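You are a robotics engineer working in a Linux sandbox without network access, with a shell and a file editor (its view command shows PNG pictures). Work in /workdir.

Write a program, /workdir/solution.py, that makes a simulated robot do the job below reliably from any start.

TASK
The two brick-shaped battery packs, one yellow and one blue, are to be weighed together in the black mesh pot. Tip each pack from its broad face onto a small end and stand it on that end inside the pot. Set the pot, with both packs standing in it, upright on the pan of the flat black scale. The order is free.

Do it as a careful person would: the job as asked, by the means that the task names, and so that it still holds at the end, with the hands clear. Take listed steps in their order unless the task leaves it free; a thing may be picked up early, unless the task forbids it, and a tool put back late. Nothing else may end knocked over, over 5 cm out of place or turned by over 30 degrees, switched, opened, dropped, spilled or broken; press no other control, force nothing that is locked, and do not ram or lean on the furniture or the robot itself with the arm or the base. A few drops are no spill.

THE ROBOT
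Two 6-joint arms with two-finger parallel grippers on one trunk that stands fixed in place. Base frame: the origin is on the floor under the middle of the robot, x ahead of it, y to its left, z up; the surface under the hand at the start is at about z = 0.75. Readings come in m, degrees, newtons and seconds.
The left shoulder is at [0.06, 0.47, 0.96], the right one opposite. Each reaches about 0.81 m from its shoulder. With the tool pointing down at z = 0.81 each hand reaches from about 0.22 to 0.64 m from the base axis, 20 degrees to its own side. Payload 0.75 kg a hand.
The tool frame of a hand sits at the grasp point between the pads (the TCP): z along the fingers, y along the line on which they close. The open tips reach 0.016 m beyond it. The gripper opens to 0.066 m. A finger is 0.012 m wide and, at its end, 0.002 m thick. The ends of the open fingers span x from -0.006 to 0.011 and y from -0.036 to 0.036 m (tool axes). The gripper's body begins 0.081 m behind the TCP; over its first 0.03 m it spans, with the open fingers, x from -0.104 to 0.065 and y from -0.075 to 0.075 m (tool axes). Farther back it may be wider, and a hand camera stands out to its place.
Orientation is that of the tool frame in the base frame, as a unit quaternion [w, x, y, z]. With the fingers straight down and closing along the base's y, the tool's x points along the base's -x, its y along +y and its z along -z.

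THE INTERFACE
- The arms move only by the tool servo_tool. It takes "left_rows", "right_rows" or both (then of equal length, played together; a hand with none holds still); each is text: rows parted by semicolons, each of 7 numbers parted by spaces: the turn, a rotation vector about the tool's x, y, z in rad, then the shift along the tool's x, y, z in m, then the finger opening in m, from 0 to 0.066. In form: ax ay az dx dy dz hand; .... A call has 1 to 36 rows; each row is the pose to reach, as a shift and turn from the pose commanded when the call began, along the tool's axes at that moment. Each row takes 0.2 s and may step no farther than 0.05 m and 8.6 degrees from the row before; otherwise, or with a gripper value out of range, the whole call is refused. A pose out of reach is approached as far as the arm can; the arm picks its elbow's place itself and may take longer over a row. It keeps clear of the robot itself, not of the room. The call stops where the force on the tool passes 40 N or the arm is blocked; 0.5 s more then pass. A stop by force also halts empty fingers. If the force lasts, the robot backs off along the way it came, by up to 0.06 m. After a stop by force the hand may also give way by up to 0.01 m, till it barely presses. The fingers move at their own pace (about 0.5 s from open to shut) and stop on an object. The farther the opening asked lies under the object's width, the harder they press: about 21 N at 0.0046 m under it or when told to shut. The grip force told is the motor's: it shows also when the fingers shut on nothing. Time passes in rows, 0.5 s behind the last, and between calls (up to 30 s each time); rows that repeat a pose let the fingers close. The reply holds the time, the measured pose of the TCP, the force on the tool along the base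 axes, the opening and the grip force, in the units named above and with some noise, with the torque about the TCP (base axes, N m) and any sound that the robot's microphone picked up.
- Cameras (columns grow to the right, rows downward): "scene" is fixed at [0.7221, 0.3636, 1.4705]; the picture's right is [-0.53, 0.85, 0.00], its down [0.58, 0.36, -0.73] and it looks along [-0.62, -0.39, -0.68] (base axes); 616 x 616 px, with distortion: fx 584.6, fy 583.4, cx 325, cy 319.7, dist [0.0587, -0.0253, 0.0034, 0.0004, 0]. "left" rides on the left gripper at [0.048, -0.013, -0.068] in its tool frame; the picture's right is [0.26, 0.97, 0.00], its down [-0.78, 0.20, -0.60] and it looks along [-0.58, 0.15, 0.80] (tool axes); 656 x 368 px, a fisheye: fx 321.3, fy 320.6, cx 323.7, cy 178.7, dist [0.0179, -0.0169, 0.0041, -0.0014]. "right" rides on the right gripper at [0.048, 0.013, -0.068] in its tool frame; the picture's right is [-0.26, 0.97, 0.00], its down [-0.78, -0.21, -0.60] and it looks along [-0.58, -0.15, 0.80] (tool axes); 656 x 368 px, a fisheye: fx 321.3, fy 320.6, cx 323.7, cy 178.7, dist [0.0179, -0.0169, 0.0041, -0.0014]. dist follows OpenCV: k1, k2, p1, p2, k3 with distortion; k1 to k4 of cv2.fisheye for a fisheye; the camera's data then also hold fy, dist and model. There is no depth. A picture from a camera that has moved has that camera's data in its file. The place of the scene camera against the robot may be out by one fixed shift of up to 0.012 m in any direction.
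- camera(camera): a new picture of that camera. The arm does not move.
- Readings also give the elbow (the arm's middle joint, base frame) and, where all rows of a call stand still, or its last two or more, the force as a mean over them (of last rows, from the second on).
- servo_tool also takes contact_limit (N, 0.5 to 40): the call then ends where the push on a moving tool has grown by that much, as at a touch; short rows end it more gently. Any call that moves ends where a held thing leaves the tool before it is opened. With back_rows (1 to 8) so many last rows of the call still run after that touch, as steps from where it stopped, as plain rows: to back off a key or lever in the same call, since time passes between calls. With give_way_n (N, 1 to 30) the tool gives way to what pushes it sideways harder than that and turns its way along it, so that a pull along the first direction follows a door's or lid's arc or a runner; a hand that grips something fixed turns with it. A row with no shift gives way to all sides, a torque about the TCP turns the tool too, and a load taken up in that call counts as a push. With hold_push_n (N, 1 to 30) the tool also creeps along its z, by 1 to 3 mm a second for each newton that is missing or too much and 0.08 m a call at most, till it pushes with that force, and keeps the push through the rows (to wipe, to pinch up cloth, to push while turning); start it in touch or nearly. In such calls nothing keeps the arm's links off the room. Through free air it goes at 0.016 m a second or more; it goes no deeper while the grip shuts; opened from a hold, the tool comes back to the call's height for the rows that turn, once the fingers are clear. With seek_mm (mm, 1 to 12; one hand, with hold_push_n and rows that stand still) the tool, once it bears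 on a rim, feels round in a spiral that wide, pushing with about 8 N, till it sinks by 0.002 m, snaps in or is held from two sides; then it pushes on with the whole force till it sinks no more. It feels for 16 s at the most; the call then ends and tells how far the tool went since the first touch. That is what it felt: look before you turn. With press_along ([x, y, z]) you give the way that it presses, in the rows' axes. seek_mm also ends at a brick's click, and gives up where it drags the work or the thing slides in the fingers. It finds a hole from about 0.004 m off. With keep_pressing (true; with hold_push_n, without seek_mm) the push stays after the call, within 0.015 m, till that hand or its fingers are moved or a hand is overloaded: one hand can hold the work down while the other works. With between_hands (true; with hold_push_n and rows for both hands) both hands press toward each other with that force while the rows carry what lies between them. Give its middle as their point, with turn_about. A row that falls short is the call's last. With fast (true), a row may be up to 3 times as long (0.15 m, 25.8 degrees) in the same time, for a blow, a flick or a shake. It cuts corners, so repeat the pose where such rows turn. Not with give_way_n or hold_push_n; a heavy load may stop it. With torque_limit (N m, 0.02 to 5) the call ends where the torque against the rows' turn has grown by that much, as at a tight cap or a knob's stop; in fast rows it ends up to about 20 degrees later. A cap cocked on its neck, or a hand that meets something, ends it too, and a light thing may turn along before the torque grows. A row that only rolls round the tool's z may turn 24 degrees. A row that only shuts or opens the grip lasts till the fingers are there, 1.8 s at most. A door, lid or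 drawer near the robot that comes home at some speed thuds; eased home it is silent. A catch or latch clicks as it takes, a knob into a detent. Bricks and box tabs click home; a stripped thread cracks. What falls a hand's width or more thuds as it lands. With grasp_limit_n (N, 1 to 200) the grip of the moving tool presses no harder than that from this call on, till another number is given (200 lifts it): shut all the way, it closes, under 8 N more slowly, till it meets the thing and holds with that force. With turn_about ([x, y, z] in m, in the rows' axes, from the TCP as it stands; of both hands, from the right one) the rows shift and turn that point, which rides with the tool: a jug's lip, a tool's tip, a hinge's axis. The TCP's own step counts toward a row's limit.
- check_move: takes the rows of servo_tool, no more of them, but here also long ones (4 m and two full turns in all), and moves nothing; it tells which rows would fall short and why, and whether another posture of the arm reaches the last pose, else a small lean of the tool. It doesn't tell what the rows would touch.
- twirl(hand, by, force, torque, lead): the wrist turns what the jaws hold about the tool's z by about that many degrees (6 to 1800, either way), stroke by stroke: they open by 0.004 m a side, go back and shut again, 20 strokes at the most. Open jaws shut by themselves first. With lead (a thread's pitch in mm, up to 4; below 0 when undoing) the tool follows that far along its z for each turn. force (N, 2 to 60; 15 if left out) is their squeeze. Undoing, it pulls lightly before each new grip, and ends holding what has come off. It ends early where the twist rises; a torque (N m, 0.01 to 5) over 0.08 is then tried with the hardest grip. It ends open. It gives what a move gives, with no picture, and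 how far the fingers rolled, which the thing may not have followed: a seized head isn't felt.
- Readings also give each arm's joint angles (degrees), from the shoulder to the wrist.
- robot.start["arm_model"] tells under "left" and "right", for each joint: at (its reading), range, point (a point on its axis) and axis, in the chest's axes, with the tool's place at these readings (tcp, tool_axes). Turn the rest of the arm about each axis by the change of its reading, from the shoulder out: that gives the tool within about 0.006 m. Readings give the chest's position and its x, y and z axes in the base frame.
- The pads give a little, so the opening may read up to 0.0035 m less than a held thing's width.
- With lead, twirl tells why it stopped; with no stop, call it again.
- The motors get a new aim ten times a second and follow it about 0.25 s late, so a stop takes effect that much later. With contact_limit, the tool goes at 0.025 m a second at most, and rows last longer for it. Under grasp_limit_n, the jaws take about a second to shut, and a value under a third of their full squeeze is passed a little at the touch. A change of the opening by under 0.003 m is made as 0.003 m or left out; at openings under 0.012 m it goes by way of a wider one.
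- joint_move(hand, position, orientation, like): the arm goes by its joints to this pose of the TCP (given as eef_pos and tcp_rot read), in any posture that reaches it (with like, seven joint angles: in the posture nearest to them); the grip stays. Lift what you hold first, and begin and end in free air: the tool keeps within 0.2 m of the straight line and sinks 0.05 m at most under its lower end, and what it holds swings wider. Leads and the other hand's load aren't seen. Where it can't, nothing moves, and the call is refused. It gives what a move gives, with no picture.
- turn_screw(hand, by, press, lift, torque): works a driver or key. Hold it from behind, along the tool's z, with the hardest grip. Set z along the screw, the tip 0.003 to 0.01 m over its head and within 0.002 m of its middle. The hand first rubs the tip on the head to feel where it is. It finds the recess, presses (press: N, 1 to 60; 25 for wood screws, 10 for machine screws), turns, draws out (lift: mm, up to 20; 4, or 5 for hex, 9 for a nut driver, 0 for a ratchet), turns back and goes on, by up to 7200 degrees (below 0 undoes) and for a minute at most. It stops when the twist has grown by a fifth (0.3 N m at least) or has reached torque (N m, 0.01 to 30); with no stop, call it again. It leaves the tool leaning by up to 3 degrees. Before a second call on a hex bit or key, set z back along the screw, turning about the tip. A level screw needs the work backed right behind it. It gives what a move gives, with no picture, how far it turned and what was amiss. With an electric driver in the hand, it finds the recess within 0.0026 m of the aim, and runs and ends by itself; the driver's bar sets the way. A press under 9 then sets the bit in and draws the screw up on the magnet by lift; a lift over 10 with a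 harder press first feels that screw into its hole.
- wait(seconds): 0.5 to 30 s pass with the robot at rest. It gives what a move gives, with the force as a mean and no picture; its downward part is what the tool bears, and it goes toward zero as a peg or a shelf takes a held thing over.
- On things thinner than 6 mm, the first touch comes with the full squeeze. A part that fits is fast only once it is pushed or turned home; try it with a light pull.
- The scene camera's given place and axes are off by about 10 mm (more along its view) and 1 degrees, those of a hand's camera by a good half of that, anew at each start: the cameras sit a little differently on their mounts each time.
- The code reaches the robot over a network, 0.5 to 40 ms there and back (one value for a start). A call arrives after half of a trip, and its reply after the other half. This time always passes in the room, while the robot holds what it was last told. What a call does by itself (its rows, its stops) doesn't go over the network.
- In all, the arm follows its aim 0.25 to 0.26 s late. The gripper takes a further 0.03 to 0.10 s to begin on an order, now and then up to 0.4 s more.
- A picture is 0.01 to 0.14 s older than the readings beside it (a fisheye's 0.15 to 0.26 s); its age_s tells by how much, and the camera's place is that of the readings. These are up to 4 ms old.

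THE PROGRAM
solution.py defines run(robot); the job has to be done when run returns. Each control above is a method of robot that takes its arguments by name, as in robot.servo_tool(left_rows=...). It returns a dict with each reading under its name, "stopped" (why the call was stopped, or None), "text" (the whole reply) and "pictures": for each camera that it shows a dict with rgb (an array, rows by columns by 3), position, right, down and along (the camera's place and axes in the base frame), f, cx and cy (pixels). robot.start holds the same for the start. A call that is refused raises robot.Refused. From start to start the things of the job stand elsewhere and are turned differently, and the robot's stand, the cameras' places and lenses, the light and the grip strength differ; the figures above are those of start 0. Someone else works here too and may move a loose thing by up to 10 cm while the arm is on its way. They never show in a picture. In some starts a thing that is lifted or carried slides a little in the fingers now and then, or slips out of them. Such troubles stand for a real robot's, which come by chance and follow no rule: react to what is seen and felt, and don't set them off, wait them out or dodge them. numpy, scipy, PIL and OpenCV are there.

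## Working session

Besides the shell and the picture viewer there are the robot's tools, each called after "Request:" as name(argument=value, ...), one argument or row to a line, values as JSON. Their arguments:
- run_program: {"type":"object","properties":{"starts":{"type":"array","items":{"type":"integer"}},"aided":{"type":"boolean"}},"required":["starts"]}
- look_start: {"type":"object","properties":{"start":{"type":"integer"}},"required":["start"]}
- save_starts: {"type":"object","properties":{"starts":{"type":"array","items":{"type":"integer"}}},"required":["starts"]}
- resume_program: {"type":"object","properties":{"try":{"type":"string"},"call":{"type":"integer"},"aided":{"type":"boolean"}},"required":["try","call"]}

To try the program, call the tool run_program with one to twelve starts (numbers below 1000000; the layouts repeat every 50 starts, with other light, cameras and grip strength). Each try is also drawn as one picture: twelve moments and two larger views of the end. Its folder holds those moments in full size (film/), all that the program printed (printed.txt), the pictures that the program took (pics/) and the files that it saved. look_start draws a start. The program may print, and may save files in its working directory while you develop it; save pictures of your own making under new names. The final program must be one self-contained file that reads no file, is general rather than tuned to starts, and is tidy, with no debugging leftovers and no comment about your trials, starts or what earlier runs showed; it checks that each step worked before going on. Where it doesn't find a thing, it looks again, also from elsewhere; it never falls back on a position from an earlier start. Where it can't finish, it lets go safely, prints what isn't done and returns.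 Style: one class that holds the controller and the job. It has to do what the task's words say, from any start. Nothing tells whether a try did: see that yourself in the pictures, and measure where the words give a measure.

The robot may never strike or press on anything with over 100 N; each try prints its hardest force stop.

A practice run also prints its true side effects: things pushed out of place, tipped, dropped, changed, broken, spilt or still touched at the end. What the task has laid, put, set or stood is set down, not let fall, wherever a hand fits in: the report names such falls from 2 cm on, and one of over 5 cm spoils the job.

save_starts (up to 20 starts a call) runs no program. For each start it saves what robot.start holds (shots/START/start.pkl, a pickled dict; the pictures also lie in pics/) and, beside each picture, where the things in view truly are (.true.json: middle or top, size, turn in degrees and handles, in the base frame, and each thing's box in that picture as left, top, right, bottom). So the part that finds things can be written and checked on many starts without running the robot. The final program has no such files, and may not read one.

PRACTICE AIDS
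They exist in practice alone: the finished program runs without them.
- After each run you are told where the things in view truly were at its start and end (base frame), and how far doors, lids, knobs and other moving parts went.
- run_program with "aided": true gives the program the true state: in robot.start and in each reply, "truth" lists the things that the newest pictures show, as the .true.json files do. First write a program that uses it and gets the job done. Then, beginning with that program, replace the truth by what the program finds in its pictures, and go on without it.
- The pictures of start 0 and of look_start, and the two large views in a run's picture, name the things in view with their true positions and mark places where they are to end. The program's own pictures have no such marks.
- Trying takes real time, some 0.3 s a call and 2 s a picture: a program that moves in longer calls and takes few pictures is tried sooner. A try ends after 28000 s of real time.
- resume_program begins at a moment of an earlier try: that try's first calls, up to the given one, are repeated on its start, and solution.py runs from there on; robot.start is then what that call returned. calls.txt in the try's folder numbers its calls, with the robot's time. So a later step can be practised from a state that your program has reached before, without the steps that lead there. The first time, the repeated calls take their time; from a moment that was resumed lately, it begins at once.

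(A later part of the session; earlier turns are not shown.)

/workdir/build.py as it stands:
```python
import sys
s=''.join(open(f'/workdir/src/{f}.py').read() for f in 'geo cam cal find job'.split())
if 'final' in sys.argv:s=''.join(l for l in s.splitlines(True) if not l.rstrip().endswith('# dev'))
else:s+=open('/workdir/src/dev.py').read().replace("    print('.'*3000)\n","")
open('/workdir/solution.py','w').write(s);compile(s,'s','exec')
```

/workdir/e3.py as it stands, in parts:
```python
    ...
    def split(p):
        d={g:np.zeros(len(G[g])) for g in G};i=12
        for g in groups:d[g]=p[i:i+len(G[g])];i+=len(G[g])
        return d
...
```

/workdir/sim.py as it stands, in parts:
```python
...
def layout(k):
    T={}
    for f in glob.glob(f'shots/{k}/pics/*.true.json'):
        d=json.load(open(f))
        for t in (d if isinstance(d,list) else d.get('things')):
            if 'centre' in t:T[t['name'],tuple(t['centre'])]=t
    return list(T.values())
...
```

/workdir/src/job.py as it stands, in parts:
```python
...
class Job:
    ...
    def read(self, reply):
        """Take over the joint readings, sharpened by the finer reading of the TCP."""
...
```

```bash
cd /workdir && cat src/find.py && cat src/dev.py && cat sim.py
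```

```text
# ---------------------------------------------------------------- finding the things

def floor_plan(height, cell):
    """A grid of points over the part of the work top within the arms' reach."""
    x, y = np.meshgrid(np.arange(0.13, 0.68, cell), np.arange(-0.62, 0.62, cell))
    return np.stack([x, y, np.full_like(x, height)], -1).astype(np.float32)


def level_edges(views, plan, faint=0.04):
    """The edges that the pictures agree on at one height, as vectors of twice their direction."""
    total, weight = 0, 0.5
    for view in views:
        local = (plan - np.float32(view.pose[:3, 3])) @ np.float32(view.pose[:3, :3])
        pixels = to_pixels(view, local)
        steep = (view.pose[2, 3] - plan[0, 0, 2]) / np.linalg.norm(local, axis=-1)
        seen = cv2.erode(sample(view.clear, pixels), np.ones((5, 5))) * np.clip(3 * steep - 1, 0, 1)
        shade = cv2.GaussianBlur(sample(np.float32(view.layers["shade"]), pixels), (0, 0), 0.8)
        slope = (cv2.Sobel(shade, -1, 1, 0) + 1j * cv2.Sobel(shade, -1, 0, 1)) ** 2
        total, weight = total + seen * slope / (np.abs(slope) + faint), weight + seen
    return (total / weight).astype(np.complex64)


def outline_votes(edges, outline, cell):
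    """How well an outline fits the edges, for each cell that its middle may lie in."""
    half = int(np.abs(outline[..., :2]).max() / cell) + 2
    kernel = np.zeros((2 * half + 1, 2 * half + 1), np.complex64)
    along = (outline[:, 2, :2] - outline[:, 0, :2]) @ [1, 1j]
    columns, rows = np.int32(np.round(outline[..., :2] / cell) + half).T
    np.add.at(kernel, (rows, columns), -(along / np.abs(along)) ** 2 / rows.size)
    return sum(cv2.filter2D(part(edges).copy(), -1, part(kernel).copy(), borderType=cv2.BORDER_CONSTANT)
               for part in (np.real, np.imag))


def best_views(views, spot, radius, count):
    """The pictures that show a spot best: near, from above and uncovered."""
    def merit(view):
        away = view.pose[:3, 3] - spot
        seen = sample(view.clear, project(view, spot + ring(radius, 0.0, 4))).mean()
        return seen * max(away[2], 0) ** 0.5 / np.linalg.norm(away) ** 1.5
    return [view for view in sorted(views, key=merit, reverse=True)[:count] if merit(view) > 0]


def body_points(name):
    """Points on a thing's surface, in its own frame."""
    if name == "pot":
        return np.concatenate([ring(POT_RADIUS, height, 4) for height in (0.0, POT_HEIGHT)]).reshape(-1, 3)
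    if name == "scale":
        return np.array(list(itertools.product((-0.5, 0, 0.5), (-0.5, 0, 0.5), (-1, 0)))) * SCALE
    return np.array(list(itertools.product((-0.5, 0, 0.5), (-0.5, 0.5), (-0.5, 0.5)))) * PACK


def scale_outline():
    """The top's border, the tare button and the display."""
    return np.concatenate([strokes(BOX * [0.108, 0.084, 0], 5), ring(0.009, 0.0, 4) + [-0.086, -0.055, 0],
                           strokes(BOX * [0.0127, 0.031, 0] + [-0.0855, 0, 0], 4)])


def pot_outline():
    """The inner and outer border of the rim's ring and of the foot's."""
    return np.concatenate([ring(radius, height) for radius, height in POT_RINGS])


def score_of(name, views, poses, blur):
    """How well the pictures show a thing in each of the poses."""
    if name in PACKS:
        return pack_score(views, name, poses, blur)
    return edge_score(views, poses, pot_outline() if name == "pot" else scale_outline(), blur)


def refit(name, views, pose, spread):
    """Shift a thing (along x, y, z) and turn it (about the vertical) till it fits the pictures."""
    rest = frame(rotation=pose[:3, :3])

    def score(places, blur):
        astray = np.maximum(np.abs(places[:, 2] - pose[2, 3]) - spread[2], 0)
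        return score_of(name, views, level_poses(places) @ rest, blur) - 30 * astray

    place, fit = climb(score, np.r_[pose[:3, 3], 0.0][:len(spread)], spread)
    for view in views:
        view.slopes.clear()
    return SimpleNamespace(pose=level_poses(place[None])[0] @ rest, fit=fit, views=views)


def landmark(name, pose, views):
    """The pixels at which each hand's near pictures show a thing on the work top, and its known height."""
    height, sightings = TABLE + {"scale": SCALE[2], "pot": 0.0}.get(name, PACK[2] / 2), []
    for hand in HANDS:
        near = best_views([view for view in views if view.hand == hand
                           and np.linalg.norm(view.pose[:3, 3] - pose[:3, 3]) < 0.33], pose[:3, 3], 0.03, 5)
        seen = near and refit(name, near, pose, [0.006, 0.006, 0.006, 0.05])
        if seen and seen.fit > GOOD_FIT and abs(seen.pose[2, 3] - height) < 0.009:
            sightings += [(view, project(view, seen.pose[:3, 3])) for view in near]
    return sightings, height


def refit_held(name, view, held):
    """How a held thing lies in the fingers, where it may have slid or, unless it hangs straight down, swung."""
    hangs = abs(held[2, 0]) > 0.8
    spread = np.array([0.005, 0.002, 0.005, 0.05, 0.06, 0.01] if name == "pot" else
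                      [0.005, 0.001, 0.005, 0.015, 0.02 if hangs else 0.06, 0.015])

    def poses(slides):
        moves = np.tile(np.eye(4), (len(slides), 1, 1))
        moves[:, :3, :3], moves[:, :3, 3] = Rotation.from_rotvec(slides[:, 3:]).as_matrix(), slides[:, :3]
        return frame(PADS) @ moves @ frame(-PADS) @ held

    def score(slides, blur):
        oddness = np.log1p((slides / spread) ** 2).sum(1)
        return score_of(name, [view], view.tool @ poses(slides), blur) - 0.014 * oddness

    shifts = [np.zeros(3)] + [way * length for way in (UP, -view.tool[2, :3]) for length in (0.006, 0.015)]
    found = []
    for swings in ([0.0], [-0.2, 0.2], [-0.4, 0.4]):
        found += [climb(score, np.r_[shift, 0, angle, 0], spread, 240)
                  for angle in swings for shift in shifts[::2 if angle else 1]]
        slide, fit = max(found, key=lambda entry: entry[1])
        if fit > GOOD_FIT:
            break
    print('   slide', name, slide[:3] * 1000, slide[3:] / DEG, round(fit, 2), score(np.zeros((1, 6)), .0003))  # dev
    return poses(slide[None])[0], fit


def find_scale(views):
    """The middle of the scale's top, with x pointing away from the display."""
    plan = floor_plan(TABLE + SCALE[2], 0.003)
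    edges, trials = level_edges(views, plan), []
    for heading in np.arange(0, 360, 3) * DEG:
        votes = outline_votes(edges, scale_outline() @ turn(UP * heading).T, 0.003)
        trials.append((votes.max(), heading, votes.argmax()))
    _, heading, cell = max(trials)
    guess = frame(plan.reshape(-1, 3)[cell], turn(UP * heading))
    near = best_views(views, guess[:3, 3], 0.07, 6)
    return [refit("scale", near, guess, [0.008, 0.008, 0.008, 0.05])] if near else []


def find_pot(views, floors):
    """The middle of the upright pot's foot, on the work top and on the scale."""
    found = []
    for floor in (TABLE, TABLE + SCALE[2]):
        votes = [outline_votes(level_edges(views, floor_plan(floor + part[0, 0, 2], 0.002)), part, 0.002)
                 for part in np.split(pot_outline(), 2)]
        votes = np.prod([np.maximum(cv2.dilate(part, np.ones((3, 3))), 0) for part in votes], axis=0)
        guess = frame(floor_plan(floor, 0.002).reshape(-1, 3)[cv2.blur(votes, (3, 3)).argmax()])
        near = best_views(views, guess[:3, 3] + UP * POT_HEIGHT, POT_RADIUS, 4)
        if near and floor in floors(guess[:3, 3]):
            found.append(refit("pot", near, guess, [0.005, 0.005, 0.005]))
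    return found


@functools.cache
def pack_outline():
    """Strokes round a pack's faces and contacts, each with its own face and the face beyond it; the sleeve's first.

    Faces 0 to 3 are the long ones, 4 and 5 the small ends.
    """
    sleeve, caps = [], []
    for face, (way, small) in itertools.product(range(4), ((1, 4), (-1, 5))):
        corners = np.roll([(1, -1), (1, 1), (-1, 1), (-1, -1)], -face, axis=0)[:2][::way]
        side = (face - way) % 4
        end, first, second = way * SLEEVE[0], *corners * SLEEVE[1:]
        tip, start, stop = way * CAPS[0], *corners * CAPS[1:]
        sleeve += [([(end, *first), (-end, *first)], 3, face, side), ([(end, *second), (end, *first)], 2, face, face)]
        caps += [([(sign * end, *start), (sign * tip, *start)], 1, face, side) for sign in (-1, 1)]
        caps += [([(tip, *start), (tip, *stop)], 3, *faces) for faces in ((face, small), (small, face))]
        if face in BROAD_FACES:
            caps.append((BOX * [0.0031, 0.0062, 0] + [way * 0.028, 0, 0] + FACES[face] * PACK / 2, 1, face, face))
    parts = [(stroke, *faces) for corners, count, *faces in sleeve + caps for stroke in strokes(corners, count)]
    return [np.array(column) for column in zip(*parts)]


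def pack_score(views, colour, poses, blur):
    """The share of a pack's visible edges at which the brightness changes or the sleeve's colour ends.

    The sleeve leaves one of the two broad faces black, with two contacts on it; the better of both readings counts.
    """
    outline, own, beyond = pack_outline()
    black, sleeve = np.reshape(BROAD_FACES, (2, 1, 1)), np.arange(len(outline)) < SLEEVE_STROKES
    present = (own != beyond) | ((own == black) != sleeve)
    total = weight = 0
    for view in views:
        eye = np.einsum("nji,nj->ni", poses[:, :3, :3], view.pose[:3, 3] - poses[:, :3, 3])
        distance = np.linalg.norm(eye, axis=1, keepdims=True)
        facing = np.clip(8 * (eye @ FACES.T - np.abs(FACES) @ PACK / 2) / distance, 0, 1)
        crease = facing[:, beyond] * (own != beyond)
        shade, seen, length = edge_steps(view, "shade", poses, outline, blur)
        shown = facing[:, own] * (1 - 0.75 * crease) * length * present
        tint = np.zeros_like(shade)
        tint[:, sleeve] = edge_steps(view, colour, poses, outline[sleeve], blur)[0]
        shade, tint = np.abs(shade) / (np.abs(shade) + 0.12), tint / (np.abs(tint) + 0.06)
        coloured = sleeve * (own != black) * (1 - crease * (beyond != black))
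        match = 0.9 * shade + coloured * (0.6 * tint - 0.4 * shade)
        total = total + (shown * seen * (match - 0.3)).sum(2) / shown.sum(2)
        weight = weight + (shown * seen).sum(2) / shown.sum(2)
    return total.max(0) / max(np.median(weight), 0.6) + 0.3


def colour_spots(views, colour):
    """Middles of the largest patches of a colour over the work top, as (picture, pixel)."""
    spots = []
    for view in views:
        mask = np.uint8((view.layers[colour] > 0.1) & (view.clear > 0))
        _, _, stats, middles = cv2.connectedComponentsWithStats(cv2.dilate(mask, np.ones((7, 7))))
        for area, pixel in zip(stats[1:, 4], middles[1:]):
            spot = drop_to(view, pixel, TABLE + 0.02)
            away = np.linalg.norm(spot - view.pose[:3, 3])
            size = area * (away / view.focal[0]) ** 2
            if 0.15 < spot[0] < 0.66 and abs(spot[1]) < 0.62 and 0.00025 < size < 0.006 and away < 0.45:
                spots.append((min(size, 0.0018) / away, view, pixel, spot))
    chosen = []
    for _, view, pixel, spot in sorted(spots, key=lambda entry: -entry[0]):
        if all(np.linalg.norm(spot - other) > 0.04 for _, _, other in chosen):
            chosen.append((view, pixel, spot))
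    return [(view, pixel) for view, pixel, _ in chosen[:3]]


def find_pack(views, colour, floors):
    """The poses that a pack may have at each patch of its colour, resting on any of its faces."""
    found = []
    for view, pixel in colour_spots(views, colour):
        others = best_views(views, drop_to(view, pixel, TABLE + 0.02), 0.025, 3)
        near = [view] + [other for other in others if other is not view][:2]
        for floor, (axis, rest) in itertools.product(floors(drop_to(view, pixel, TABLE + 0.04)), enumerate(RESTS)):
            guess = frame(drop_to(view, pixel, floor + (floor > TABLE) * POT_FLOOR / 2 + PACK[axis] / 2)) @ rest
            found.append(refit(colour, near, guess, [0.014, 0.014, 0.004, np.pi / 2]))
    return found


def upright_axis(pose):
    """Which of a thing's own axes is nearest to the vertical; 0 for a pack that stands on a small end."""
    return np.abs(pose[2, :3]).argmax()


import pickle, time, traceback
np.set_printoptions(precision=2, suppress=True, linewidth=200)
class Log:
    def __init__(s): s.views=[];s.things=[];s.truth=None;s.t=0;s.pic=0;s.calls=0;s.moves=[];s.last={}
    def view(s,v):
        v.truth=s.truth;v.n=s.calls;c=copy(v);c.layers=c.clear=None;c.slopes={};s.views.append(c)
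        for T in s.truth or []:
            if 'centre' in T:
                k=T['name'] if T['name'] in('pen pot','parts scale','blue battery pack','yellow battery pack') else None
                now=(*T['centre'],T.get('tilt',0));old=s.last.get(k)
                if k and old and (np.abs(np.subtract(now,old))>[.0025,.0025,.0025,2]).any():print('      TRUE',v.n,k.split()[0],np.int32(np.round(np.array(now[:3])*1000)),'moved',np.int32(np.round(np.subtract(now,old)[:3]*1000)),'tilt',now[3])
                if k and (not old or (np.abs(np.subtract(now,old))>[.0025,.0025,.0025,2]).any()):s.last[k]=now
    def thing(s,name,t,tag='found'):
        full={'pot':'pen pot','scale':'parts scale'}.get(name,name+' battery pack');err=''
        for T in [T for v in sorted(t.views,key=lambda v:-v.n) for T in v.truth or []]:
            if T['name']==full and 'centre' in T:
                c=carry(t.pose,{'pot':(0,0,.049),'scale':(0,0,-.009)}.get(name,(0,0,0)));err='err %s tilt %s'%(np.round((c-T['centre'])*1000,1),T.get('tilt'));break
        print('  #%d t%.0f'%(s.calls,s.t),tag,name,np.int32(t.pose[:3,3]*1000),'up',upright_axis(t.pose),'fit %.2f'%t.fit,err)
        s.things.append((tag,name,t.pose.copy(),t.fit,[v.n for v in t.views]))
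    def held(s,name,v,held):
        s.thing(name,SimpleNamespace(pose=v.tool@held,fit=0,views=[v]),'nominal');s.views[-1].held=held.copy();s.views[-1].heldname=name
LOG=Log()
class Spy:
    def __init__(s,r): s.r=r;s.start=r.start;s.Refused=r.Refused
    def __getattr__(s,k):
        def f(**kw):
            r=getattr(s.r,k)(**kw);LOG.calls+=1;LOG.t=r.get('time_s',LOG.t)
            if k=='camera':LOG.truth=r.get('truth')
            else:LOG.moves.append((LOG.calls,{a:b for a,b in r.items() if a not in('pictures','text','truth')},{h:a.aim.copy() for h,a in LOG.job.arms.items()}))
            return r
        return f
def pad():print(" "*3200+".")
def run(robot):
    job=LOG.job=Job(Spy(robot))
    try: job.run()
    except Exception: traceback.print_exc(file=__import__('sys').stdout)
    for v in LOG.views: place_view(v,job.arms[v.hand])
    print('peak MB',__import__('resource').getrusage(0).ru_maxrss//1024)
    for a in job.arms.values(): a.load=None
    pickle.dump((job.arms,LOG.views,LOG.things,LOG.moves,job.clutter),open('job.pkl','wb'));pad()
"""kinematic dry run of the planner on true layouts"""
import os,sys,json,io,contextlib
os.environ['PARTS']='geo cam cal find job'
exec(open('lib.py').read())
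class L:
    def thing(*a):pass
    def view(*a):pass
    def held(*a):pass
    views=[SimpleNamespace()]
LOG=L()
def layout(k):
    T={}
    for f in glob.glob(f'shots/{k}/pics/*.true.json'):
        d=json.load(open(f))
        for t in (d if isinstance(d,list) else d.get('things')):
            if 'centre' in t:T[t['name'],tuple(t['centre'])]=t
    return list(T.values())
class Dry(Job):
    def __init__(s,k,move=None):
        start=pickle.load(open(f'shots/{k}/start.pkl','rb'))
        Job.__init__(s,SimpleNamespace(start=start));s.rows=0;s.plans=[];s.true={}
        for t in layout(k):
            c=np.array(t['centre']);n=t['name'];R=turn(UP*t.get('yaw',0)*DEG)
            if n=='pen pot':s.true['pot']=frame(c-UP*.049)
            elif n=='parts scale':s.true['scale']=frame(c+UP*.009,turn(UP*(t['yaw']+90)*DEG))
            elif n.endswith('battery pack') and n.split()[0] in PACKS:s.true[n.split()[0]]=frame(c,R)
            elif 'size' in t and len(t['size'])==3 and c[0]>.2:
                s.clutter[patch_under(carry(frame(c,R),np.array(list(itertools.product((-.5,.5),(-.5,.5),(0,))))*t['size']),0)]=1
        s.clutter[:,int(.66/CELL):]=1;s.clutter[:int(.18/CELL)]=1;s.clutter[int(1.42/CELL):]=1
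        s.front=s.true['scale'][0,3]-.125 if 'scale' in s.true else .22
        if move:move(s)
    def survey(s):
        s.things={n:SimpleNamespace(pose=p,fit=1,views=[]) for n,p in s.true.items()}
        for h,a in s.arms.items():a.angles=reach(a,survey_pose(h,*OUTER[-1]));a.aim=a.angles.copy()
    def follow(s,paths,rest=False,**k):
        for h,p in paths.items():
            a=s.arms[h];a.angles=np.array(p[-1]);a.aim=a.angles.copy();s.rows+=len(p)
    def grip(s,h,o):
        a=s.arms[h];a.opening=o;a.width=o if o>0 else s.cur.grasp.width
    def look(s,h):return SimpleNamespace(tool=s.where(h),hand=h,pose=s.where(h)@s.arms[h].mount)
    def look_from(s,h,p):s.use(h);s.travel(h,p);return s.look(h)
    def fit_in_place(s,n,v):return SimpleNamespace(pose=s.things[n].pose,fit=1)
    def pick(s,p):
        s.cur=p;s.plans.append('%s:%s%s %.1f'%(p.name,p.hand[0],'T' if p.tipping else 'I' if p.goal.in_pot else '',p.cost)+('(%d,%d)'%tuple(p.goal.foot[:2]*1000) if not p.goal.in_pot else ''));Job.pick(s,p)
hiding=lambda v,t:v
def refit_held(name,view,held):return held,1
if __name__=='__main__':
  for k in (map(int,sys.argv[1:]) if len(sys.argv)>1 else range(30)):
    t=time.time();j=Dry(k);o=io.StringIO()
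    if len(j.true)<4:print(k,'missing',set(['pot','scale','blue','yellow'])-set(j.true));continue
    with contextlib.redirect_stdout(o):j.run()
    print(k,'OK ' if all(j.is_in_pot(n) for n in PACKS) else 'BAD',' | '.join(j.plans),j.rows,'%.0fs'%(time.time()-t),[l for l in o.getvalue().splitlines() if 'Setback' in l or 'leeway' in l or 'not done' in l.lower()],flush=True)
```

```bash
cd /workdir && cat src/geo.py && cat src/cam.py
```

```text
"""Stands two battery packs on end in a mesh pot, on the pan of a scale.

The hand cameras first survey the work top; those pictures calibrate the arms, and outlines fitted to them give the
poses of the scale, the pot and the packs. Then one step at a time is planned from where the things are: the pot goes
onto the pan, each pack is tipped onto a small end, taken again by its top and stood in the pot. Whatever has been
handled is looked at again before the next step, so a thing that was moved or has slipped is found and taken up anew.
"""
import functools
import itertools
from copy import copy
from types import SimpleNamespace

import cv2
import numpy as np
from scipy.ndimage import maximum_filter1d, uniform_filter1d
from scipy.optimize import least_squares
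from scipy.spatial.transform import Rotation

HANDS = ("left", "right")
PACKS = ("blue", "yellow")
THINGS = ("scale", "pot", *PACKS)
JOINTS = [0, 1, 3, 4, 5, 6]
DEG = np.pi / 180
UP = np.array([0.0, 0.0, 1.0])
OPEN = 0.066
TABLE = 0.75
SCALE = np.array([0.22, 0.17, 0.018])
POT_RADIUS, POT_HEIGHT, POT_FLOOR = 0.04, 0.098, 0.004
POT_RINGS = [(0.038, 0.0965), (0.0407, 0.0965), (0.038, 0.004), (0.0407, 0.0045)]
PACK = np.array([0.07, 0.026, 0.02])
# Half the size of a pack's coloured sleeve, and of its black body within the rounded edges.
SLEEVE, CAPS = np.array([0.0273, 0.0129, 0.0094]), np.array([0.0345, 0.0123, 0.0092])
SLEEVE_STROKES = 40
BOX = np.array([[1, 1, 0], [-1, 1, 0], [-1, -1, 0], [1, -1, 0], [1, 1, 0]])
FACES = np.array([[0, 1, 0], [0, 0, 1], [0, -1, 0], [0, 0, -1], [1, 0, 0], [-1, 0, 0]])
BROAD_FACES = (1, 3)
# How a pack is turned when its length, its width or its thickness is upright.
RESTS = [np.eye(4)[order] for order in ([1, 2, 0, 3], [2, 0, 1, 3], [0, 1, 2, 3])]
TIP = 0.016
PADS = np.array([0.004, 0.0, TIP])
CAMERA = np.array([0.048, 0.0, -0.068])
# A finger's cross section: distance from the tip, least and greatest x, inner and outer face.
FINGER = np.array([[0, -1, 9, 0, 1], [50, -19, 18, 4.5, 25], [64, -26, 28, 6, 27], [92, -26, 28, 7, 27]]) / 1000
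# Points on the gripper's body: the finger rails, and the housings on either side of them.
GRIPPER = np.concatenate([list(itertools.product(*spans)) for spans in (
    ((-0.028, 0.028), np.linspace(-0.076, 0.076, 7), (-0.081, -0.115)),
    ((0.045, 0.066), np.linspace(-0.04, 0.04, 4), (-0.078, -0.115)),
    ((-0.055, -0.08, -0.11), (-0.025, 0, 0.025), (-0.094, -0.12)))])
# Poses from which the left hand looks over the middle and over its own side of the work top
# (x, y, z, heading, pitch); the right one mirrors them.
INNER = [(0.30, 0.20, 1.00, 0, -20), (0.44, 0.22, 0.97, -150, -15), (0.36, 0.06, 0.92, -150, -14),
         (0.42, 0.20, 0.95, -90, 10), (0.34, 0.08, 0.93, -100, 50), (0.40, 0.05, 0.93, -60, 25),
         (0.32, 0.17, 0.94, -40, -15), (0.33, 0.05, 0.97, -20, 10), (0.28, 0.00, 0.93, 0, 0),
         (0.24, 0.00, 0.99, 0, 15), (0.35, 0.02, 0.92, 30, -10), (0.42, 0.12, 0.93, 0, 40),
         (0.44, 0.18, 0.97, 100, -15), (0.34, 0.17, 0.95, 30, 0)]
OUTER = [(0.28, 0.36, 1.00, 0, -20), (0.30, 0.40, 0.93, -50, 0), (0.45, 0.38, 0.97, -110, -10),
         (0.44, 0.40, 0.92, -140, -25), (0.48, 0.42, 0.93, -30, 35), (0.48, 0.42, 1.05, -20, 10),
         (0.45, 0.38, 0.93, 0, -20), (0.30, 0.38, 0.92, 0, -28), (0.40, 0.40, 0.92, 50, -25),
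         (0.38, 0.38, 0.95, 100, -5), (0.38, 0.40, 0.95, 10, 30), (0.40, 0.42, 1.08, 0, -10),
         (0.28, 0.44, 0.95, -30, -20), (0.28, 0.44, 0.99, 0, -10)]
CELL, MAP_SHAPE = 0.004, (400, 200)
FAIR_FIT, GOOD_FIT, SURE_FIT = 0.45, 0.55, 0.62


def turn(vector):
    """Rotation matrix of a rotation vector."""
    return cv2.Rodrigues(np.asarray(vector, float))[0]


def turn_vector(matrix):
    return Rotation.from_matrix(matrix).as_rotvec()


def frame(position=(0, 0, 0), rotation=np.eye(3)):
    pose = np.eye(4)
    pose[:3, :3], pose[:3, 3] = rotation, position
    return pose


def inverse(pose):
    return frame(-pose[:3, :3].T @ pose[:3, 3], pose[:3, :3].T)


def carry(pose, points):
    """Points given in a frame, expressed in that frame's parent."""
    return np.asarray(points, float) @ pose[:3, :3].T + pose[:3, 3]


def wrap(angle):
    return (angle + np.pi) % (2 * np.pi) - np.pi


def tool_pose(position, heading, pitch=0.0, roll=0.0):
    """The hand camera looks toward the heading; a positive pitch swings the fingertips that way."""
    rotation = Rotation.from_euler("ZYX", [heading, -pitch, roll]).as_matrix()
    return frame(position, rotation @ np.diag([-1.0, 1.0, -1.0]))


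def heading_of(direction):
    return np.arctan2(direction[1], direction[0])


def level(heading):
    return np.array([np.cos(heading), np.sin(heading), 0.0])


def apart(a, b):
    """The level distance between two poses."""
    return np.linalg.norm(a[:2, 3] - b[:2, 3])


def raised(pose, height):
    return frame(UP * height) @ pose


# ---------------------------------------------------------------- the arm's geometry

def forward(arm, angles):
    """TCP pose, Jacobian and joint places for the given joint angles."""
    rotation, shift = np.eye(3), np.zeros(3)
    places, axes = np.empty((6, 3)), np.empty((6, 3))
    for i in range(6):
        places[i], axes[i] = rotation @ arm.points[i] + shift, rotation @ arm.axes[i]
        rotation = rotation @ turn(arm.axes[i] * (angles[i] - arm.home[i]))
        shift = places[i] - rotation @ arm.points[i]
    pose, places = frame(shift + arm.shift, rotation) @ arm.tool, places + arm.shift
    return pose, np.vstack([np.cross(axes, pose[:3, 3] - places).T, axes.T]), places


def pose_error(goal, pose):
    return np.r_[goal[:3, 3] - pose[:3, 3], turn_vector(goal[:3, :3] @ pose[:3, :3].T)]


def mismatch(a, b):
    """How far two poses are apart, in radians, with 15 mm counting as 0.3."""
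    return np.linalg.norm(pose_error(a, b) * [20, 20, 20, 1, 1, 1])


def swing(axis, a, b):
    """The angle about an axis that takes one direction to another."""
    return np.arctan2(np.linalg.det([axis, a, b]), a @ b - (a @ axis) * (b @ axis))


def reach(arm, goal):
    """Joint angles that put the TCP at a pose, with the elbow up and the wrist well bent; None if there are none."""
    axes, (_, shoulder, elbow, _, wrist, _) = arm.axes, arm.points
    target = carry(goal @ inverse(arm.tool), wrist) - shoulder - arm.shift
    upper, fore = elbow - shoulder, wrist - elbow
    cosine = (target @ target - upper @ upper - fore @ fore) / 2 / np.sqrt((upper @ upper) * (fore @ fore))
    if not -0.85 < cosine < 0.9:
        return None
    change = np.zeros(6)
    change[0] = swing(axes[0], upper + fore, target)
    change[2] = np.arccos(cosine) - swing(axes[2], upper, fore)
    waist, bend = turn(axes[0] * change[0]), turn(axes[2] * change[2])
    change[1] = swing(axes[1], upper + bend @ fore, target @ waist)
    rest = (waist @ turn(axes[1] * change[1]) @ bend).T @ goal[:3, :3] @ arm.tool[:3, :3].T
    change[4] = np.arccos(np.clip(axes[3] @ rest @ axes[5], -1, 1)) - swing(axes[4], axes[3], axes[5])
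    nod = turn(axes[4] * change[4])
    change[3] = swing(axes[3], nod @ axes[5], rest @ axes[5])
    change[5] = swing(axes[5], axes[4], (turn(axes[3] * change[3]) @ nod).T @ rest @ axes[4])
    angles = wrap(arm.home + change)
    read = angles - arm.offsets
    inside = (read > arm.limits[:, 0] + 3 * DEG).all() and (read < arm.limits[:, 1] - 3 * DEG).all()
    return angles if inside and angles[4] > 16 * DEG else None


def strain(angles):
    """How awkward a posture is: stretched, folded, or with the wrist near straight or near its stops."""
    if angles is None:
        return np.inf
    _, _, elbow, forearm, wrist, roll = np.abs(angles) / DEG
    excess = np.array([(65 - elbow) / 25, (elbow - 125) / 15, (forearm - 120) / 30,
                       (45 - wrist) / 15, (wrist - 105) / 10, (roll - 140) / 15])
    return (np.maximum(excess, 0) ** 2).sum()


def straight(arm, start, goal):
    """Joint angles along the straight line from a posture to a pose, or None."""
    pose = forward(arm, start)[0]
    error = pose_error(goal, pose)
    shares = np.linspace(0, 1, 2 + int(np.linalg.norm(error[:3]) / 0.01))[1:]
    path = [start] + [reach(arm, frame(pose[:3, 3] + error[:3] * share, turn(error[3:] * share) @ pose[:3, :3]))
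                      for share in shares]
    if any(angles is None for angles in path) or np.abs(np.diff(path, axis=0)).max() > 40 * DEG:
        return None


def moved_to(arm, angles, position):
    """Joint angles that have the TCP at a position while the wrist's joints stay as they are."""
    angles = angles.copy()
    for _ in range(3):
        pose, jacobian, _ = forward(arm, angles)
        angles[:3] += np.linalg.solve(jacobian[:3, :3], position - pose[:3, 3]).clip(-0.3, 0.3)
    return angles


def sweep(arm, start, end):
    """Joint angles that take the TCP straight from one posture to another while the wrist turns evenly."""
    a, b = forward(arm, start)[0][:3, 3], forward(arm, end)[0][:3, 3]
    shares = np.linspace(0, 1, 2 + int(max(np.linalg.norm(b - a) / 0.012, np.abs(end - start).max() / 0.08)))
    return np.array([moved_to(arm, start + (end - start) * share, a + (b - a) * share) for share in shares])


def friction(angles):
    """How far each joint trails its aim, going down and going up; the shoulder also sags when it is stretched."""
    band = np.outer([-1, 1], [0.08, 0.55, 0.3, 0.18, 0.2, 0.1]) * DEG
    band[0, 1] -= 0.4 * DEG + 0.024 * angles[1]
    return band


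def paced(arm, path, step, rows=2):
    """Cut a path into rows that start and end gently and are no longer than the step."""
    poses = [forward(arm, angles)[0] for angles in path]
    moves = np.array([pose_error(b, a) for a, b in zip(poses, poses[1:])])
    effort = np.max([np.linalg.norm(moves[:, :3], axis=1) / step, np.linalg.norm(moves[:, 3:], axis=1) / (6 * DEG),
                     np.abs(np.diff(path, axis=0)).max(1) / (8 * DEG)], axis=0)
    effort = np.r_[0, np.cumsum(effort + 1e-9)]
    ramp = np.arange(1.0, max(rows, int(effort[-1]) + 3) + 1)
    speed = np.minimum(np.minimum(ramp, ramp[::-1]), 3)
    return np.transpose([np.interp(np.cumsum(speed) / speed.sum() * effort[-1], effort, joint) for joint in path.T])


def camera_pose(picture):
    axes = np.transpose([picture["right"], picture["down"], picture["along"]])
    return frame(picture["position"], Rotation.from_matrix(axes).as_matrix())


def read_arm(start, hand):
    """An arm's geometry in the base frame, with its state and a calibration that is still blank."""
    model = start["arm_model"][hand]
    chest = frame(start["chest position"], Rotation.from_matrix(np.transpose(start["chest axes"])).as_matrix())
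    axes = np.array(model["axis"])[JOINTS] @ chest[:3, :3].T
    tool = frame(model["tcp"], Rotation.from_matrix(np.transpose(model["tool_axes"])).as_matrix())
    home = np.radians(model["at"])[JOINTS]
    seat = inverse(chest @ tool) @ camera_pose(start["pictures"][hand])
    return SimpleNamespace(
        home=home, limits=np.radians(model["range"])[JOINTS], tool=chest @ tool,
        points=carry(chest, np.array(model["point"])[JOINTS]), axes=axes / np.linalg.norm(axes, axis=1)[:, None],
        aim=home.copy(), angles=home.copy(), scaled=np.zeros(15), offsets=np.zeros(6), shift=np.zeros(3),
        seat=seat, mount=seat, opening=OPEN, width=OPEN, load=None)


# ---------------------------------------------------------------- cameras

def make_view(hand, arm, picture):
    """A hand camera's picture, with its lens and with the posture that it was taken in."""
    view = SimpleNamespace(
        hand=hand, rgb=picture["rgb"], angles=arm.angles.copy(), opening=arm.width,
        layers=colour_layers(picture["rgb"]), slopes={},
        focal=np.float32([picture["f"], picture["fy"]]), centre=np.float32([picture["cx"], picture["cy"]]),
        bend=np.float32([*picture["dist"][3::-1], 1.0]),
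        slack=inverse(forward(arm, arm.angles)[0]) @ frame(arm.shift) @ camera_pose(picture) @ inverse(arm.seat))
    place_view(view, arm)
    view.clear = clear_mask(view)
    return view


def colour_layers(rgb):
    """Brightness, and how yellow and how blue each pixel is against the picture's overall cast."""
    rgb = rgb.astype(np.float32)
    cast = np.median(rgb[::8, ::8].reshape(-1, 3), axis=0) + 5
    red, green, blue = cv2.split(cv2.GaussianBlur(rgb, (0, 0), 0.6) * (cast.mean() / cast))
    peak = np.maximum(np.maximum(red, green), blue) + 40
    tints = {"yellow": np.minimum(np.minimum(red, green) - blue, 2 * (green - blue) - 1.1 * (red - blue)),
             "blue": np.minimum(blue - red, 3 * (blue - green))}
    layers = {colour: np.clip(tint / peak - 0.04, 0, 0.4) for colour, tint in tints.items()}
    return {name: np.float16(layer) for name, layer in dict(layers, shade=np.log(rgb.mean(2) / 100 + 0.2)).items()}


def place_view(view, arm):
    """Work out where the tool and the camera truly were, by the arm's calibration."""
    view.tool = forward(arm, view.angles + arm.offsets)[0] @ view.slack
    view.pose = view.tool @ arm.mount


def to_pixels(view, local):
    """The fisheye's pixels for points in the camera's own frame."""
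    across = np.hypot(local[..., 0], local[..., 1]) + 1e-12
    angle = np.arctan2(across, local[..., 2])
    radius = angle * np.polyval(view.bend, np.minimum(angle, 1.5) ** 2)
    return local[..., :2] * (radius / across)[..., None] * view.focal + view.centre


def project(view, points):
    return to_pixels(view, (points - view.pose[:3, 3]) @ view.pose[:3, :3])


def camera_rays(view, pixels):
    flat = (np.asarray(pixels, float) - view.centre) / view.focal
    radius = np.linalg.norm(flat, axis=-1, keepdims=True) + 1e-12
    angle = radius
    for _ in range(6):
        angle = radius / np.polyval(view.bend, angle ** 2)
    return np.concatenate([flat * np.sin(angle) / radius, np.cos(angle)], axis=-1)


def drop_to(view, pixels, height):
    """Where the pixels' rays meet the level plane at that height."""
    rays = camera_rays(view, pixels) @ view.pose[:3, :3].T
    return view.pose[:3, 3] + rays * ((height - view.pose[2, 3]) / np.minimum(rays[..., 2], -0.02))[..., None]


def match_views(views):
    """Pairs of rays (view, view, ray, ray) that look at the same spot of the work top."""
    sift = cv2.SIFT_create(900, contrastThreshold=0.012)
    found = []
    for view in views:
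        keys, codes = sift.detectAndCompute(cv2.cvtColor(view.rgb, cv2.COLOR_RGB2GRAY), None)
        pixels = np.array([key.pt for key in keys]) - 0.25
        spots = drop_to(view, pixels, TABLE + 0.015)
        near = np.linalg.norm(spots - view.pose[:3, 3], axis=1) < 0.7
        found.append((pixels[near], spots[near], np.sqrt(codes / codes.sum(1, keepdims=True))[near]))
    pairs = []
    for i, j in itertools.combinations(range(len(views)), 2):
        (pixels_i, spots_i, codes_i), (pixels_j, spots_j, codes_j) = found[i], found[j]
        if min(len(pixels_i), len(pixels_j)) < 10:
            continue
        unlike = 1 - codes_i @ codes_j.T
        best, two = unlike.argmin(1), np.partition(unlike, 1, axis=1)[:, :2]
        good = (two[:, 0] < 0.55 * two[:, 1]) & (unlike.argmin(0)[best] == np.arange(len(best)))
        good &= np.linalg.norm(spots_i - spots_j[best], axis=1) < 0.09
        good &= np.linalg.norm(pixels_i - pixels_j[best], axis=1) > 5
        if good.sum() >= 6:
            rays = camera_rays(views[i], pixels_i[good][:60]), camera_rays(views[j], pixels_j[best[good]][:60])
            pairs += [(i, j, a, b) for a, b in zip(*rays)]
    return [np.array(column) for column in zip(*pairs)]


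def ray_gaps(views, pairs):
    """By how many pixels the two rays of each pair miss each other."""
    poses = np.array([view.pose for view in views])
    first, second = poses[pairs[0]], poses[pairs[1]]
    a = np.einsum("nij,nj->ni", first[:, :3, :3], pairs[2])
    b = np.einsum("nij,nj->ni", second[:, :3, :3], pairs[3])
    base = second[:, :3, 3] - first[:, :3, 3]
    spread = np.sqrt((np.cross(base, a) ** 2 + np.cross(base, b) ** 2).sum(1))
    return (base * np.cross(a, b)).sum(1) / spread * views[0].focal[0]
```

Request:
save_starts(
  starts=[30,31,32,33,34,35,36,37,38,39],
)

```text
shots/30: start.pkl, pics/000_scene.true.json, pics/000_right.true.json, pics/000_left.true.json
shots/31: start.pkl, pics/000_scene.true.json, pics/000_right.true.json, pics/000_left.true.json
shots/32: start.pkl, pics/000_scene.true.json, pics/000_right.true.json, pics/000_left.true.json
shots/33: start.pkl, pics/000_scene.true.json, pics/000_right.true.json, pics/000_left.true.json
shots/34: start.pkl, pics/000_scene.true.json, pics/000_right.true.json, pics/000_left.true.json
shots/35: start.pkl, pics/000_scene.true.json, pics/000_right.true.json, pics/000_left.true.json
shots/36: start.pkl, pics/000_scene.true.json, pics/000_right.true.json, pics/000_left.true.json
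shots/37: start.pkl, pics/000_scene.true.json, pics/000_right.true.json, pics/000_left.true.json
shots/38: start.pkl, pics/000_scene.true.json, pics/000_right.true.json, pics/000_left.true.json
shots/39: start.pkl, pics/000_scene.true.json, pics/000_right.true.json, pics/000_left.true.json
```

```bash
cd /workdir && python build.py && python - <<'E'
exec(open('sim.py').read().split("if __name__")[0])
for k in range(40):
    L_=layout(k)
    d={t['name']:t for t in L_}
    s=''
    for n in ('parts scale','pen pot','blue battery pack','yellow battery pack'):
        if n in d: s+=' %s(%4d,%4d)'%(n[:4],*np.round(np.array(d[n]['centre'][:2])*1000))
        else: s+=' %s( -- )     '%n[:4]
    print(k,s, d.get('parts scale',{}).get('yaw'))
print([ (t['name'],t['centre'],t.get('size')) for t in layout(30)])
E
timeout 500 python sim.py 30 31 32 33 34 35 36 37 38 39 | cut -c1-400
```

```text
0  part( 350,-120) pen ( 244,  93) blue( 277, 327) yell( 285,-329) -90.0
1  part( 350,-120) pen ( 391,  54) blue( 373, 209) yell( 352,-354) -90.0
2  part( 350,-120) pen ( 354, 183) blue( 301, 342) yell( 346,-418) -90.0
3  part( 400,-120) pen ( 412, 107) blue( 305, 344) yell( 479,-293) -90.0
4  part( 400,-120) pen ( 302, 164) blue( 513, 340) yell( 458,-391) -90.0
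5  part( 350,-170) pen ( 238,  74) blue( 475, 278) yell( 327,-410) -90.0
6  part( 350,-120) pen ( 392,  83) blue( 398, 245) yell( 356,-269) -90.0
7  part( 400,-170) pen ( 424,   6) blue( 295, 112) yell( 311,-424) -90.0
8  part( 350,-120) pen ( 289, 145) blue( 447, 354) yell( 310,-410) -90.0
9  part( 350,-120) pen ( 259, 143) blue( 350, 353) yell( 324,-276) -90.0
10  part( 350,-120) pen ( 275, 207) blue( 356, 333) yell( 345,-383) -90.0
11  part( 350, -70) pen ( 403, 227) blue( 450, 339) yell( 469,-284) -90.0
12  part( 350,-120) pen ( 289, 156) blue( 433, 198) yell( 361,-354) -90.0
13  part( 350,-120) pen ( 358, 244) blue( 291, 343) yell( 450,-428) -90.0
14  part( 400, -70) pen ( 456, 163) blue( 276, 231) yell( 298,-255) -90.0
15  part( 350,-120) pen ( 353,  79) blue( 225, 242) yell( 394,-377) -90.0
16  part( 350,-120) pen ( 241, 132) blue( 443, 266) yell( 284,-320) -90.0
17  part( 350,-120) pen ( 329,  22) blue( 417, 130) yell( 431,-356) -90.0
18  part( 400,-120) pen ( 387,  85) blue( 290, 329) yell( 446,-349) -90.0
19  part( 350, -70) pen ( 256, 133) blue( 271, 263) yell( 308,-375) -90.0
20  part( 350,-170) pen ( 387,  14) blue( 399, 139) yell( 276,-340) -90.0
21  part( 350, -70) pen ( 288,  92) blue( 315, 244) yell( 335,-283) -90.0
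22  part( 400,-170) pen ( 367,  85) blue( 432, 302) yell( 305,-317) -90.0
23  part( 350,-120) pen ( 245, 120) blue( 415, 324) yell( 364,-439) -90.0
24  part( 400,-120) pen ( 406,  32) blue( 426, 213) yell( 461,-340) -90.0
25  part( 350,-120) pen ( 367, 143) blue( 397, 359) yell( 321,-302) -90.0
26  part( 350,-120) pen ( 235,  64) blue( 418, 181) yell( 358,-401) -90.0
27  part( 350,-170) pen ( 353, 110) blue( 474, 195) yell( 369,-398) -90.0
28  part( 350,-120) pen ( 276, 169) blue( 459, 297) yell( 398,-275) -90.0
29  part( 350, -70) pen ( 381, 224) blue( 271, 391) yell( 353,-231) -90.0
30  part( 500, -70) pen ( 551, 225) blue( 380, 278) yell( 580,-260) -90.0
31  part( 350,-120) pen ( 248,  95) blue( 302, 346) yell( 457,-428) -90.0
32  part( 350,-120) pen ( 327,  61) blue( 239, 295) yell( 471,-271) -90.0
33  part( 350,-170) pen ( 329,  64) blue( 252, 164) yell( 462,-420) -90.0
34  part( 350, -70) pen ( 277, 175) blue( 247, 385) yell( 316,-291) -90.0
35  part( 350, -70) pen ( 282, 139) blue( 327, 276) yell( 358,-357) -90.0
36  part( 350,-170) pen ( 356,   9) blue( 349, 135) yell( 284,-385) -90.0
37  part( 350, -70) pen ( 354, 238) blue( 438, 332) yell( 382,-278) -90.0
38  part( 350,-170) pen ( 324,  25) blue( 415, 329) yell( 319,-432) -90.0
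39  part( 350,-120) pen ( 361,  90) blue( 431, 349) yell( 339,-312) -90.0
[('yellow battery pack', [0.58, -0.26, 0.76], [0.07, 0.026, 0.02]), ('blue battery pack', [0.38, 0.278, 0.76], [0.07, 0.026, 0.02]), ('pen pot', [0.551, 0.225, 0.799], [0.08, 0.08, 0.098]), ('parts scale tare button', [0.414, -0.125, 0.769], None), ('parts scale', [0.5, -0.07, 0.759], [0.17, 0.22, 0.018]), ('brushless motor', [0.648, 0.218, 0.762], [0.037, 0.023, 0.024]), ('brushless motor', [0.662, 0.169, 0.762], [0.037, 0.023, 0.024]), ('orange propeller', [0.655, 0.075, 0.753], [0.08, 0.014, 0.006]), ('brushless motor', [0.699, 0.216, 0.762], [0.037, 0.023, 0.024]), ('brushless motor', [0.681, 0.124, 0.762], [0.037, 0.023, 0.024])]
30 BAD pot:l 6.2(430,79) | pot:l 5.5(430,79) | pot:l 5.5(430,79) | pot:l 5.5(430,79) | pot:l 5.5(430,79) | pot:l 5.5(430,79) | pot:l 5.5(430,79) | pot:l 5.5(430,79) | pot:l 5.5(430,79) | pot:l 5.5(430,79) | pot:l 5.5(430,79) | pot:l 5.5(430,79) | pot:l 5.5(430,79) | pot:l 5.5(430,79) | pot:l 5.5(430,79) | pot:l 5.5(430,79) | pot:l 5.5(430,79) | pot:l 5.5(430,79) | pot:l 5.5(430,79) | pot:l 5.5(430
31 OK  pot:r 0.8(368,-120) | blue:lT 2.0(280,29) | blue:rI 0.3 | yellow:rT 0.9(479,-409) | yellow:rI 0.4 642 2s []
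32 OK  pot:r 0.8(368,-120) | blue:lT 4.8(280,29) | blue:rI 0.3 | yellow:rT 0.8(469,-270) | yellow:rI 0.4 641 2s []
33 OK  pot:r 1.0(368,-170) | blue:lT 1.2(280,29) | blue:rI 0.3 | yellow:rT 0.8(479,-439) | yellow:rI 0.5 611 2s []
34 OK  pot:l 2.4(368,-70) | blue:lT 3.0(280,70) | blue:rI 1.2 | yellow:rT 1.4(349,-219) | yellow:rI 0.3 628 2s []
35 OK  pot:l 2.4(368,-70) | blue:lT 2.5(280,70) | blue:rI 1.2 | yellow:rT 1.2(430,-349) | yellow:rI 0.4 610 2s []
36 OK  pot:r 0.5(368,-170) | blue:lT 1.1(280,29) | blue:rI 0.3 | yellow:rT 2.1(419,-400) | yellow:rI 0.4 619 2s []
37 OK  pot:l 2.5(368,-70) | blue:lT 2.8(280,70) | blue:rI 1.2 | yellow:rT 0.9(419,-239) | yellow:rI 0.4 611 2s []
38 OK  pot:r 0.5(368,-170) | blue:lT 1.9(280,29) | blue:rI 0.3 | yellow:rT 1.6(430,-449) | yellow:rI 0.4 638 2s []
39 OK  pot:r 1.9(368,-120) | blue:lT 2.5(280,29) | blue:rI 0.3 | yellow:rT 1.1(400,-270) | yellow:rI 0.3 638 2s []
```

Request:
run_program(
  starts=[35],
  aided=true,
)

```text
start 35: the program ran to its end; ended at 931 s after 463 calls; force stops 0; side effects: none; picture: runs/027_start35/film.png
truly, at the start (base frame, m): yellow battery pack middle [0.358, -0.357, 0.76], turned -152.0 degrees; pen pot top [0.282, 0.139, 0.754], turned -161.0 degrees; blue battery pack middle [0.327, 0.276, 0.76], turned 118.0 degrees; pen pot middle [0.282, 0.139, 0.799], turned -161.0 degrees; parts scale pan top [0.368, -0.07, 0.768], turned -90.0 degrees; parts scale middle [0.35, -0.07, 0.759], turned -90.0 degrees; parts scale tare button middle [0.264, -0.125, 0.769], slid to -0.0 (shut 0.0, open 0.002); orange propeller middle [0.523, 0.027, 0.753], turned 13.0 degrees; orange propeller middle [0.505, 0.075, 0.753], turned -62.0 degrees; usb stick middle [0.593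, 0.045, 0.754], turned -75.0 degrees; brushless motor middle [0.531, 0.124, 0.762], turned -170.0 degrees; brushless motor middle [0.512, 0.169, 0.762], turned -25.0 degrees; brushless motor middle [0.499, 0.218, 0.762], turned -70.0 degrees; throttle dial middle [0.682, -0.176, 0.787], turned to 0.0 degrees (shut 0.0, open 180.0); brushless motor middle [0.549, 0.216, 0.762], turned 60.0 degrees; alcohol spray trigger middle [0.754, 0.035, 0.93], turned to -0.0 degrees (shut 0.0, open 20.0)
truly, at the end (base frame, m): yellow battery pack middle [0.386, -0.075, 0.807], turned 129.0 degrees; pen pot top [0.37, -0.066, 0.772], turned -173.0 degrees; blue battery pack middle [0.357, -0.056, 0.807], turned 129.0 degrees; pen pot middle [0.37, -0.066, 0.817], turned -173.0 degrees; parts scale pan top [0.368, -0.07, 0.768], turned -90.0 degrees; parts scale tare button middle [0.264, -0.125, 0.769], slid to -0.0 (shut 0.0, open 0.002); brushless motor middle [0.499, 0.218, 0.762], turned -70.0 degrees; brushless motor middle [0.512, 0.169, 0.762], turned -25.0 degrees; brushless motor middle [0.549, 0.216, 0.762], turned 60.0 degrees; parts scale middle [0.35, -0.07, 0.759], turned -90.0 degrees; printer door middle [0.695, -0.572, 0.915], turned to 0.0 degrees (shut 0.0, open 115.0); pliers middle [0.583, -0.678, 0.758], turned -22.0 degrees
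truly, parts that move: parts scale tare button slides from 0 (shut) to 2 (open) mm: -0 at the start, -0 to -0 on the way, -0 at the end; throttle dial turns from 0 (shut) to 180 (open) degrees: 0 at the start, 0 to 0 on the way, 0 at the end; alcohol spray trigger turns from 0 (shut) to 20 (open) degrees: -0 at the start, -0 to -0 on the way, -0 at the end; printer door turns from 0 (shut) to 115 (open) degrees: 0 at the start, 0 to 0 on the way, 0 at the end; keypad point key slides from 0 (shut) to 1 (open) mm: -0 at the start, -0 to -0 on the way, -0 at the end; keypad enter key slides from 0 (shut) to 1 (open) mm: -0 at the start, -0 to -0 on the way, -0 at the end; keypad zero key slides from 0 (shut) to 1 (open) mm: -0 at the start, -0 to -0 on the way, -0 at the end; keypad three key slides from 0 (shut) to 1 (open) mm: -0 at the start, -0 to -0 on the way, -0 at the end
                                                                                                                                                                                                                                                                                                                                                                                                                                                                                                                                                                                                                                                                                                                                                                                                                                                                                                                                                                                                                                                                                                                                                                                                                                                                                                                                                                                                                                                                                                                                                                    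                                                                                                                                                                                                                                                                                                                                                                                                                                                                                                                                                                                                                                                                                                                                                                                                                                                                                                                                                                                                                              .
```

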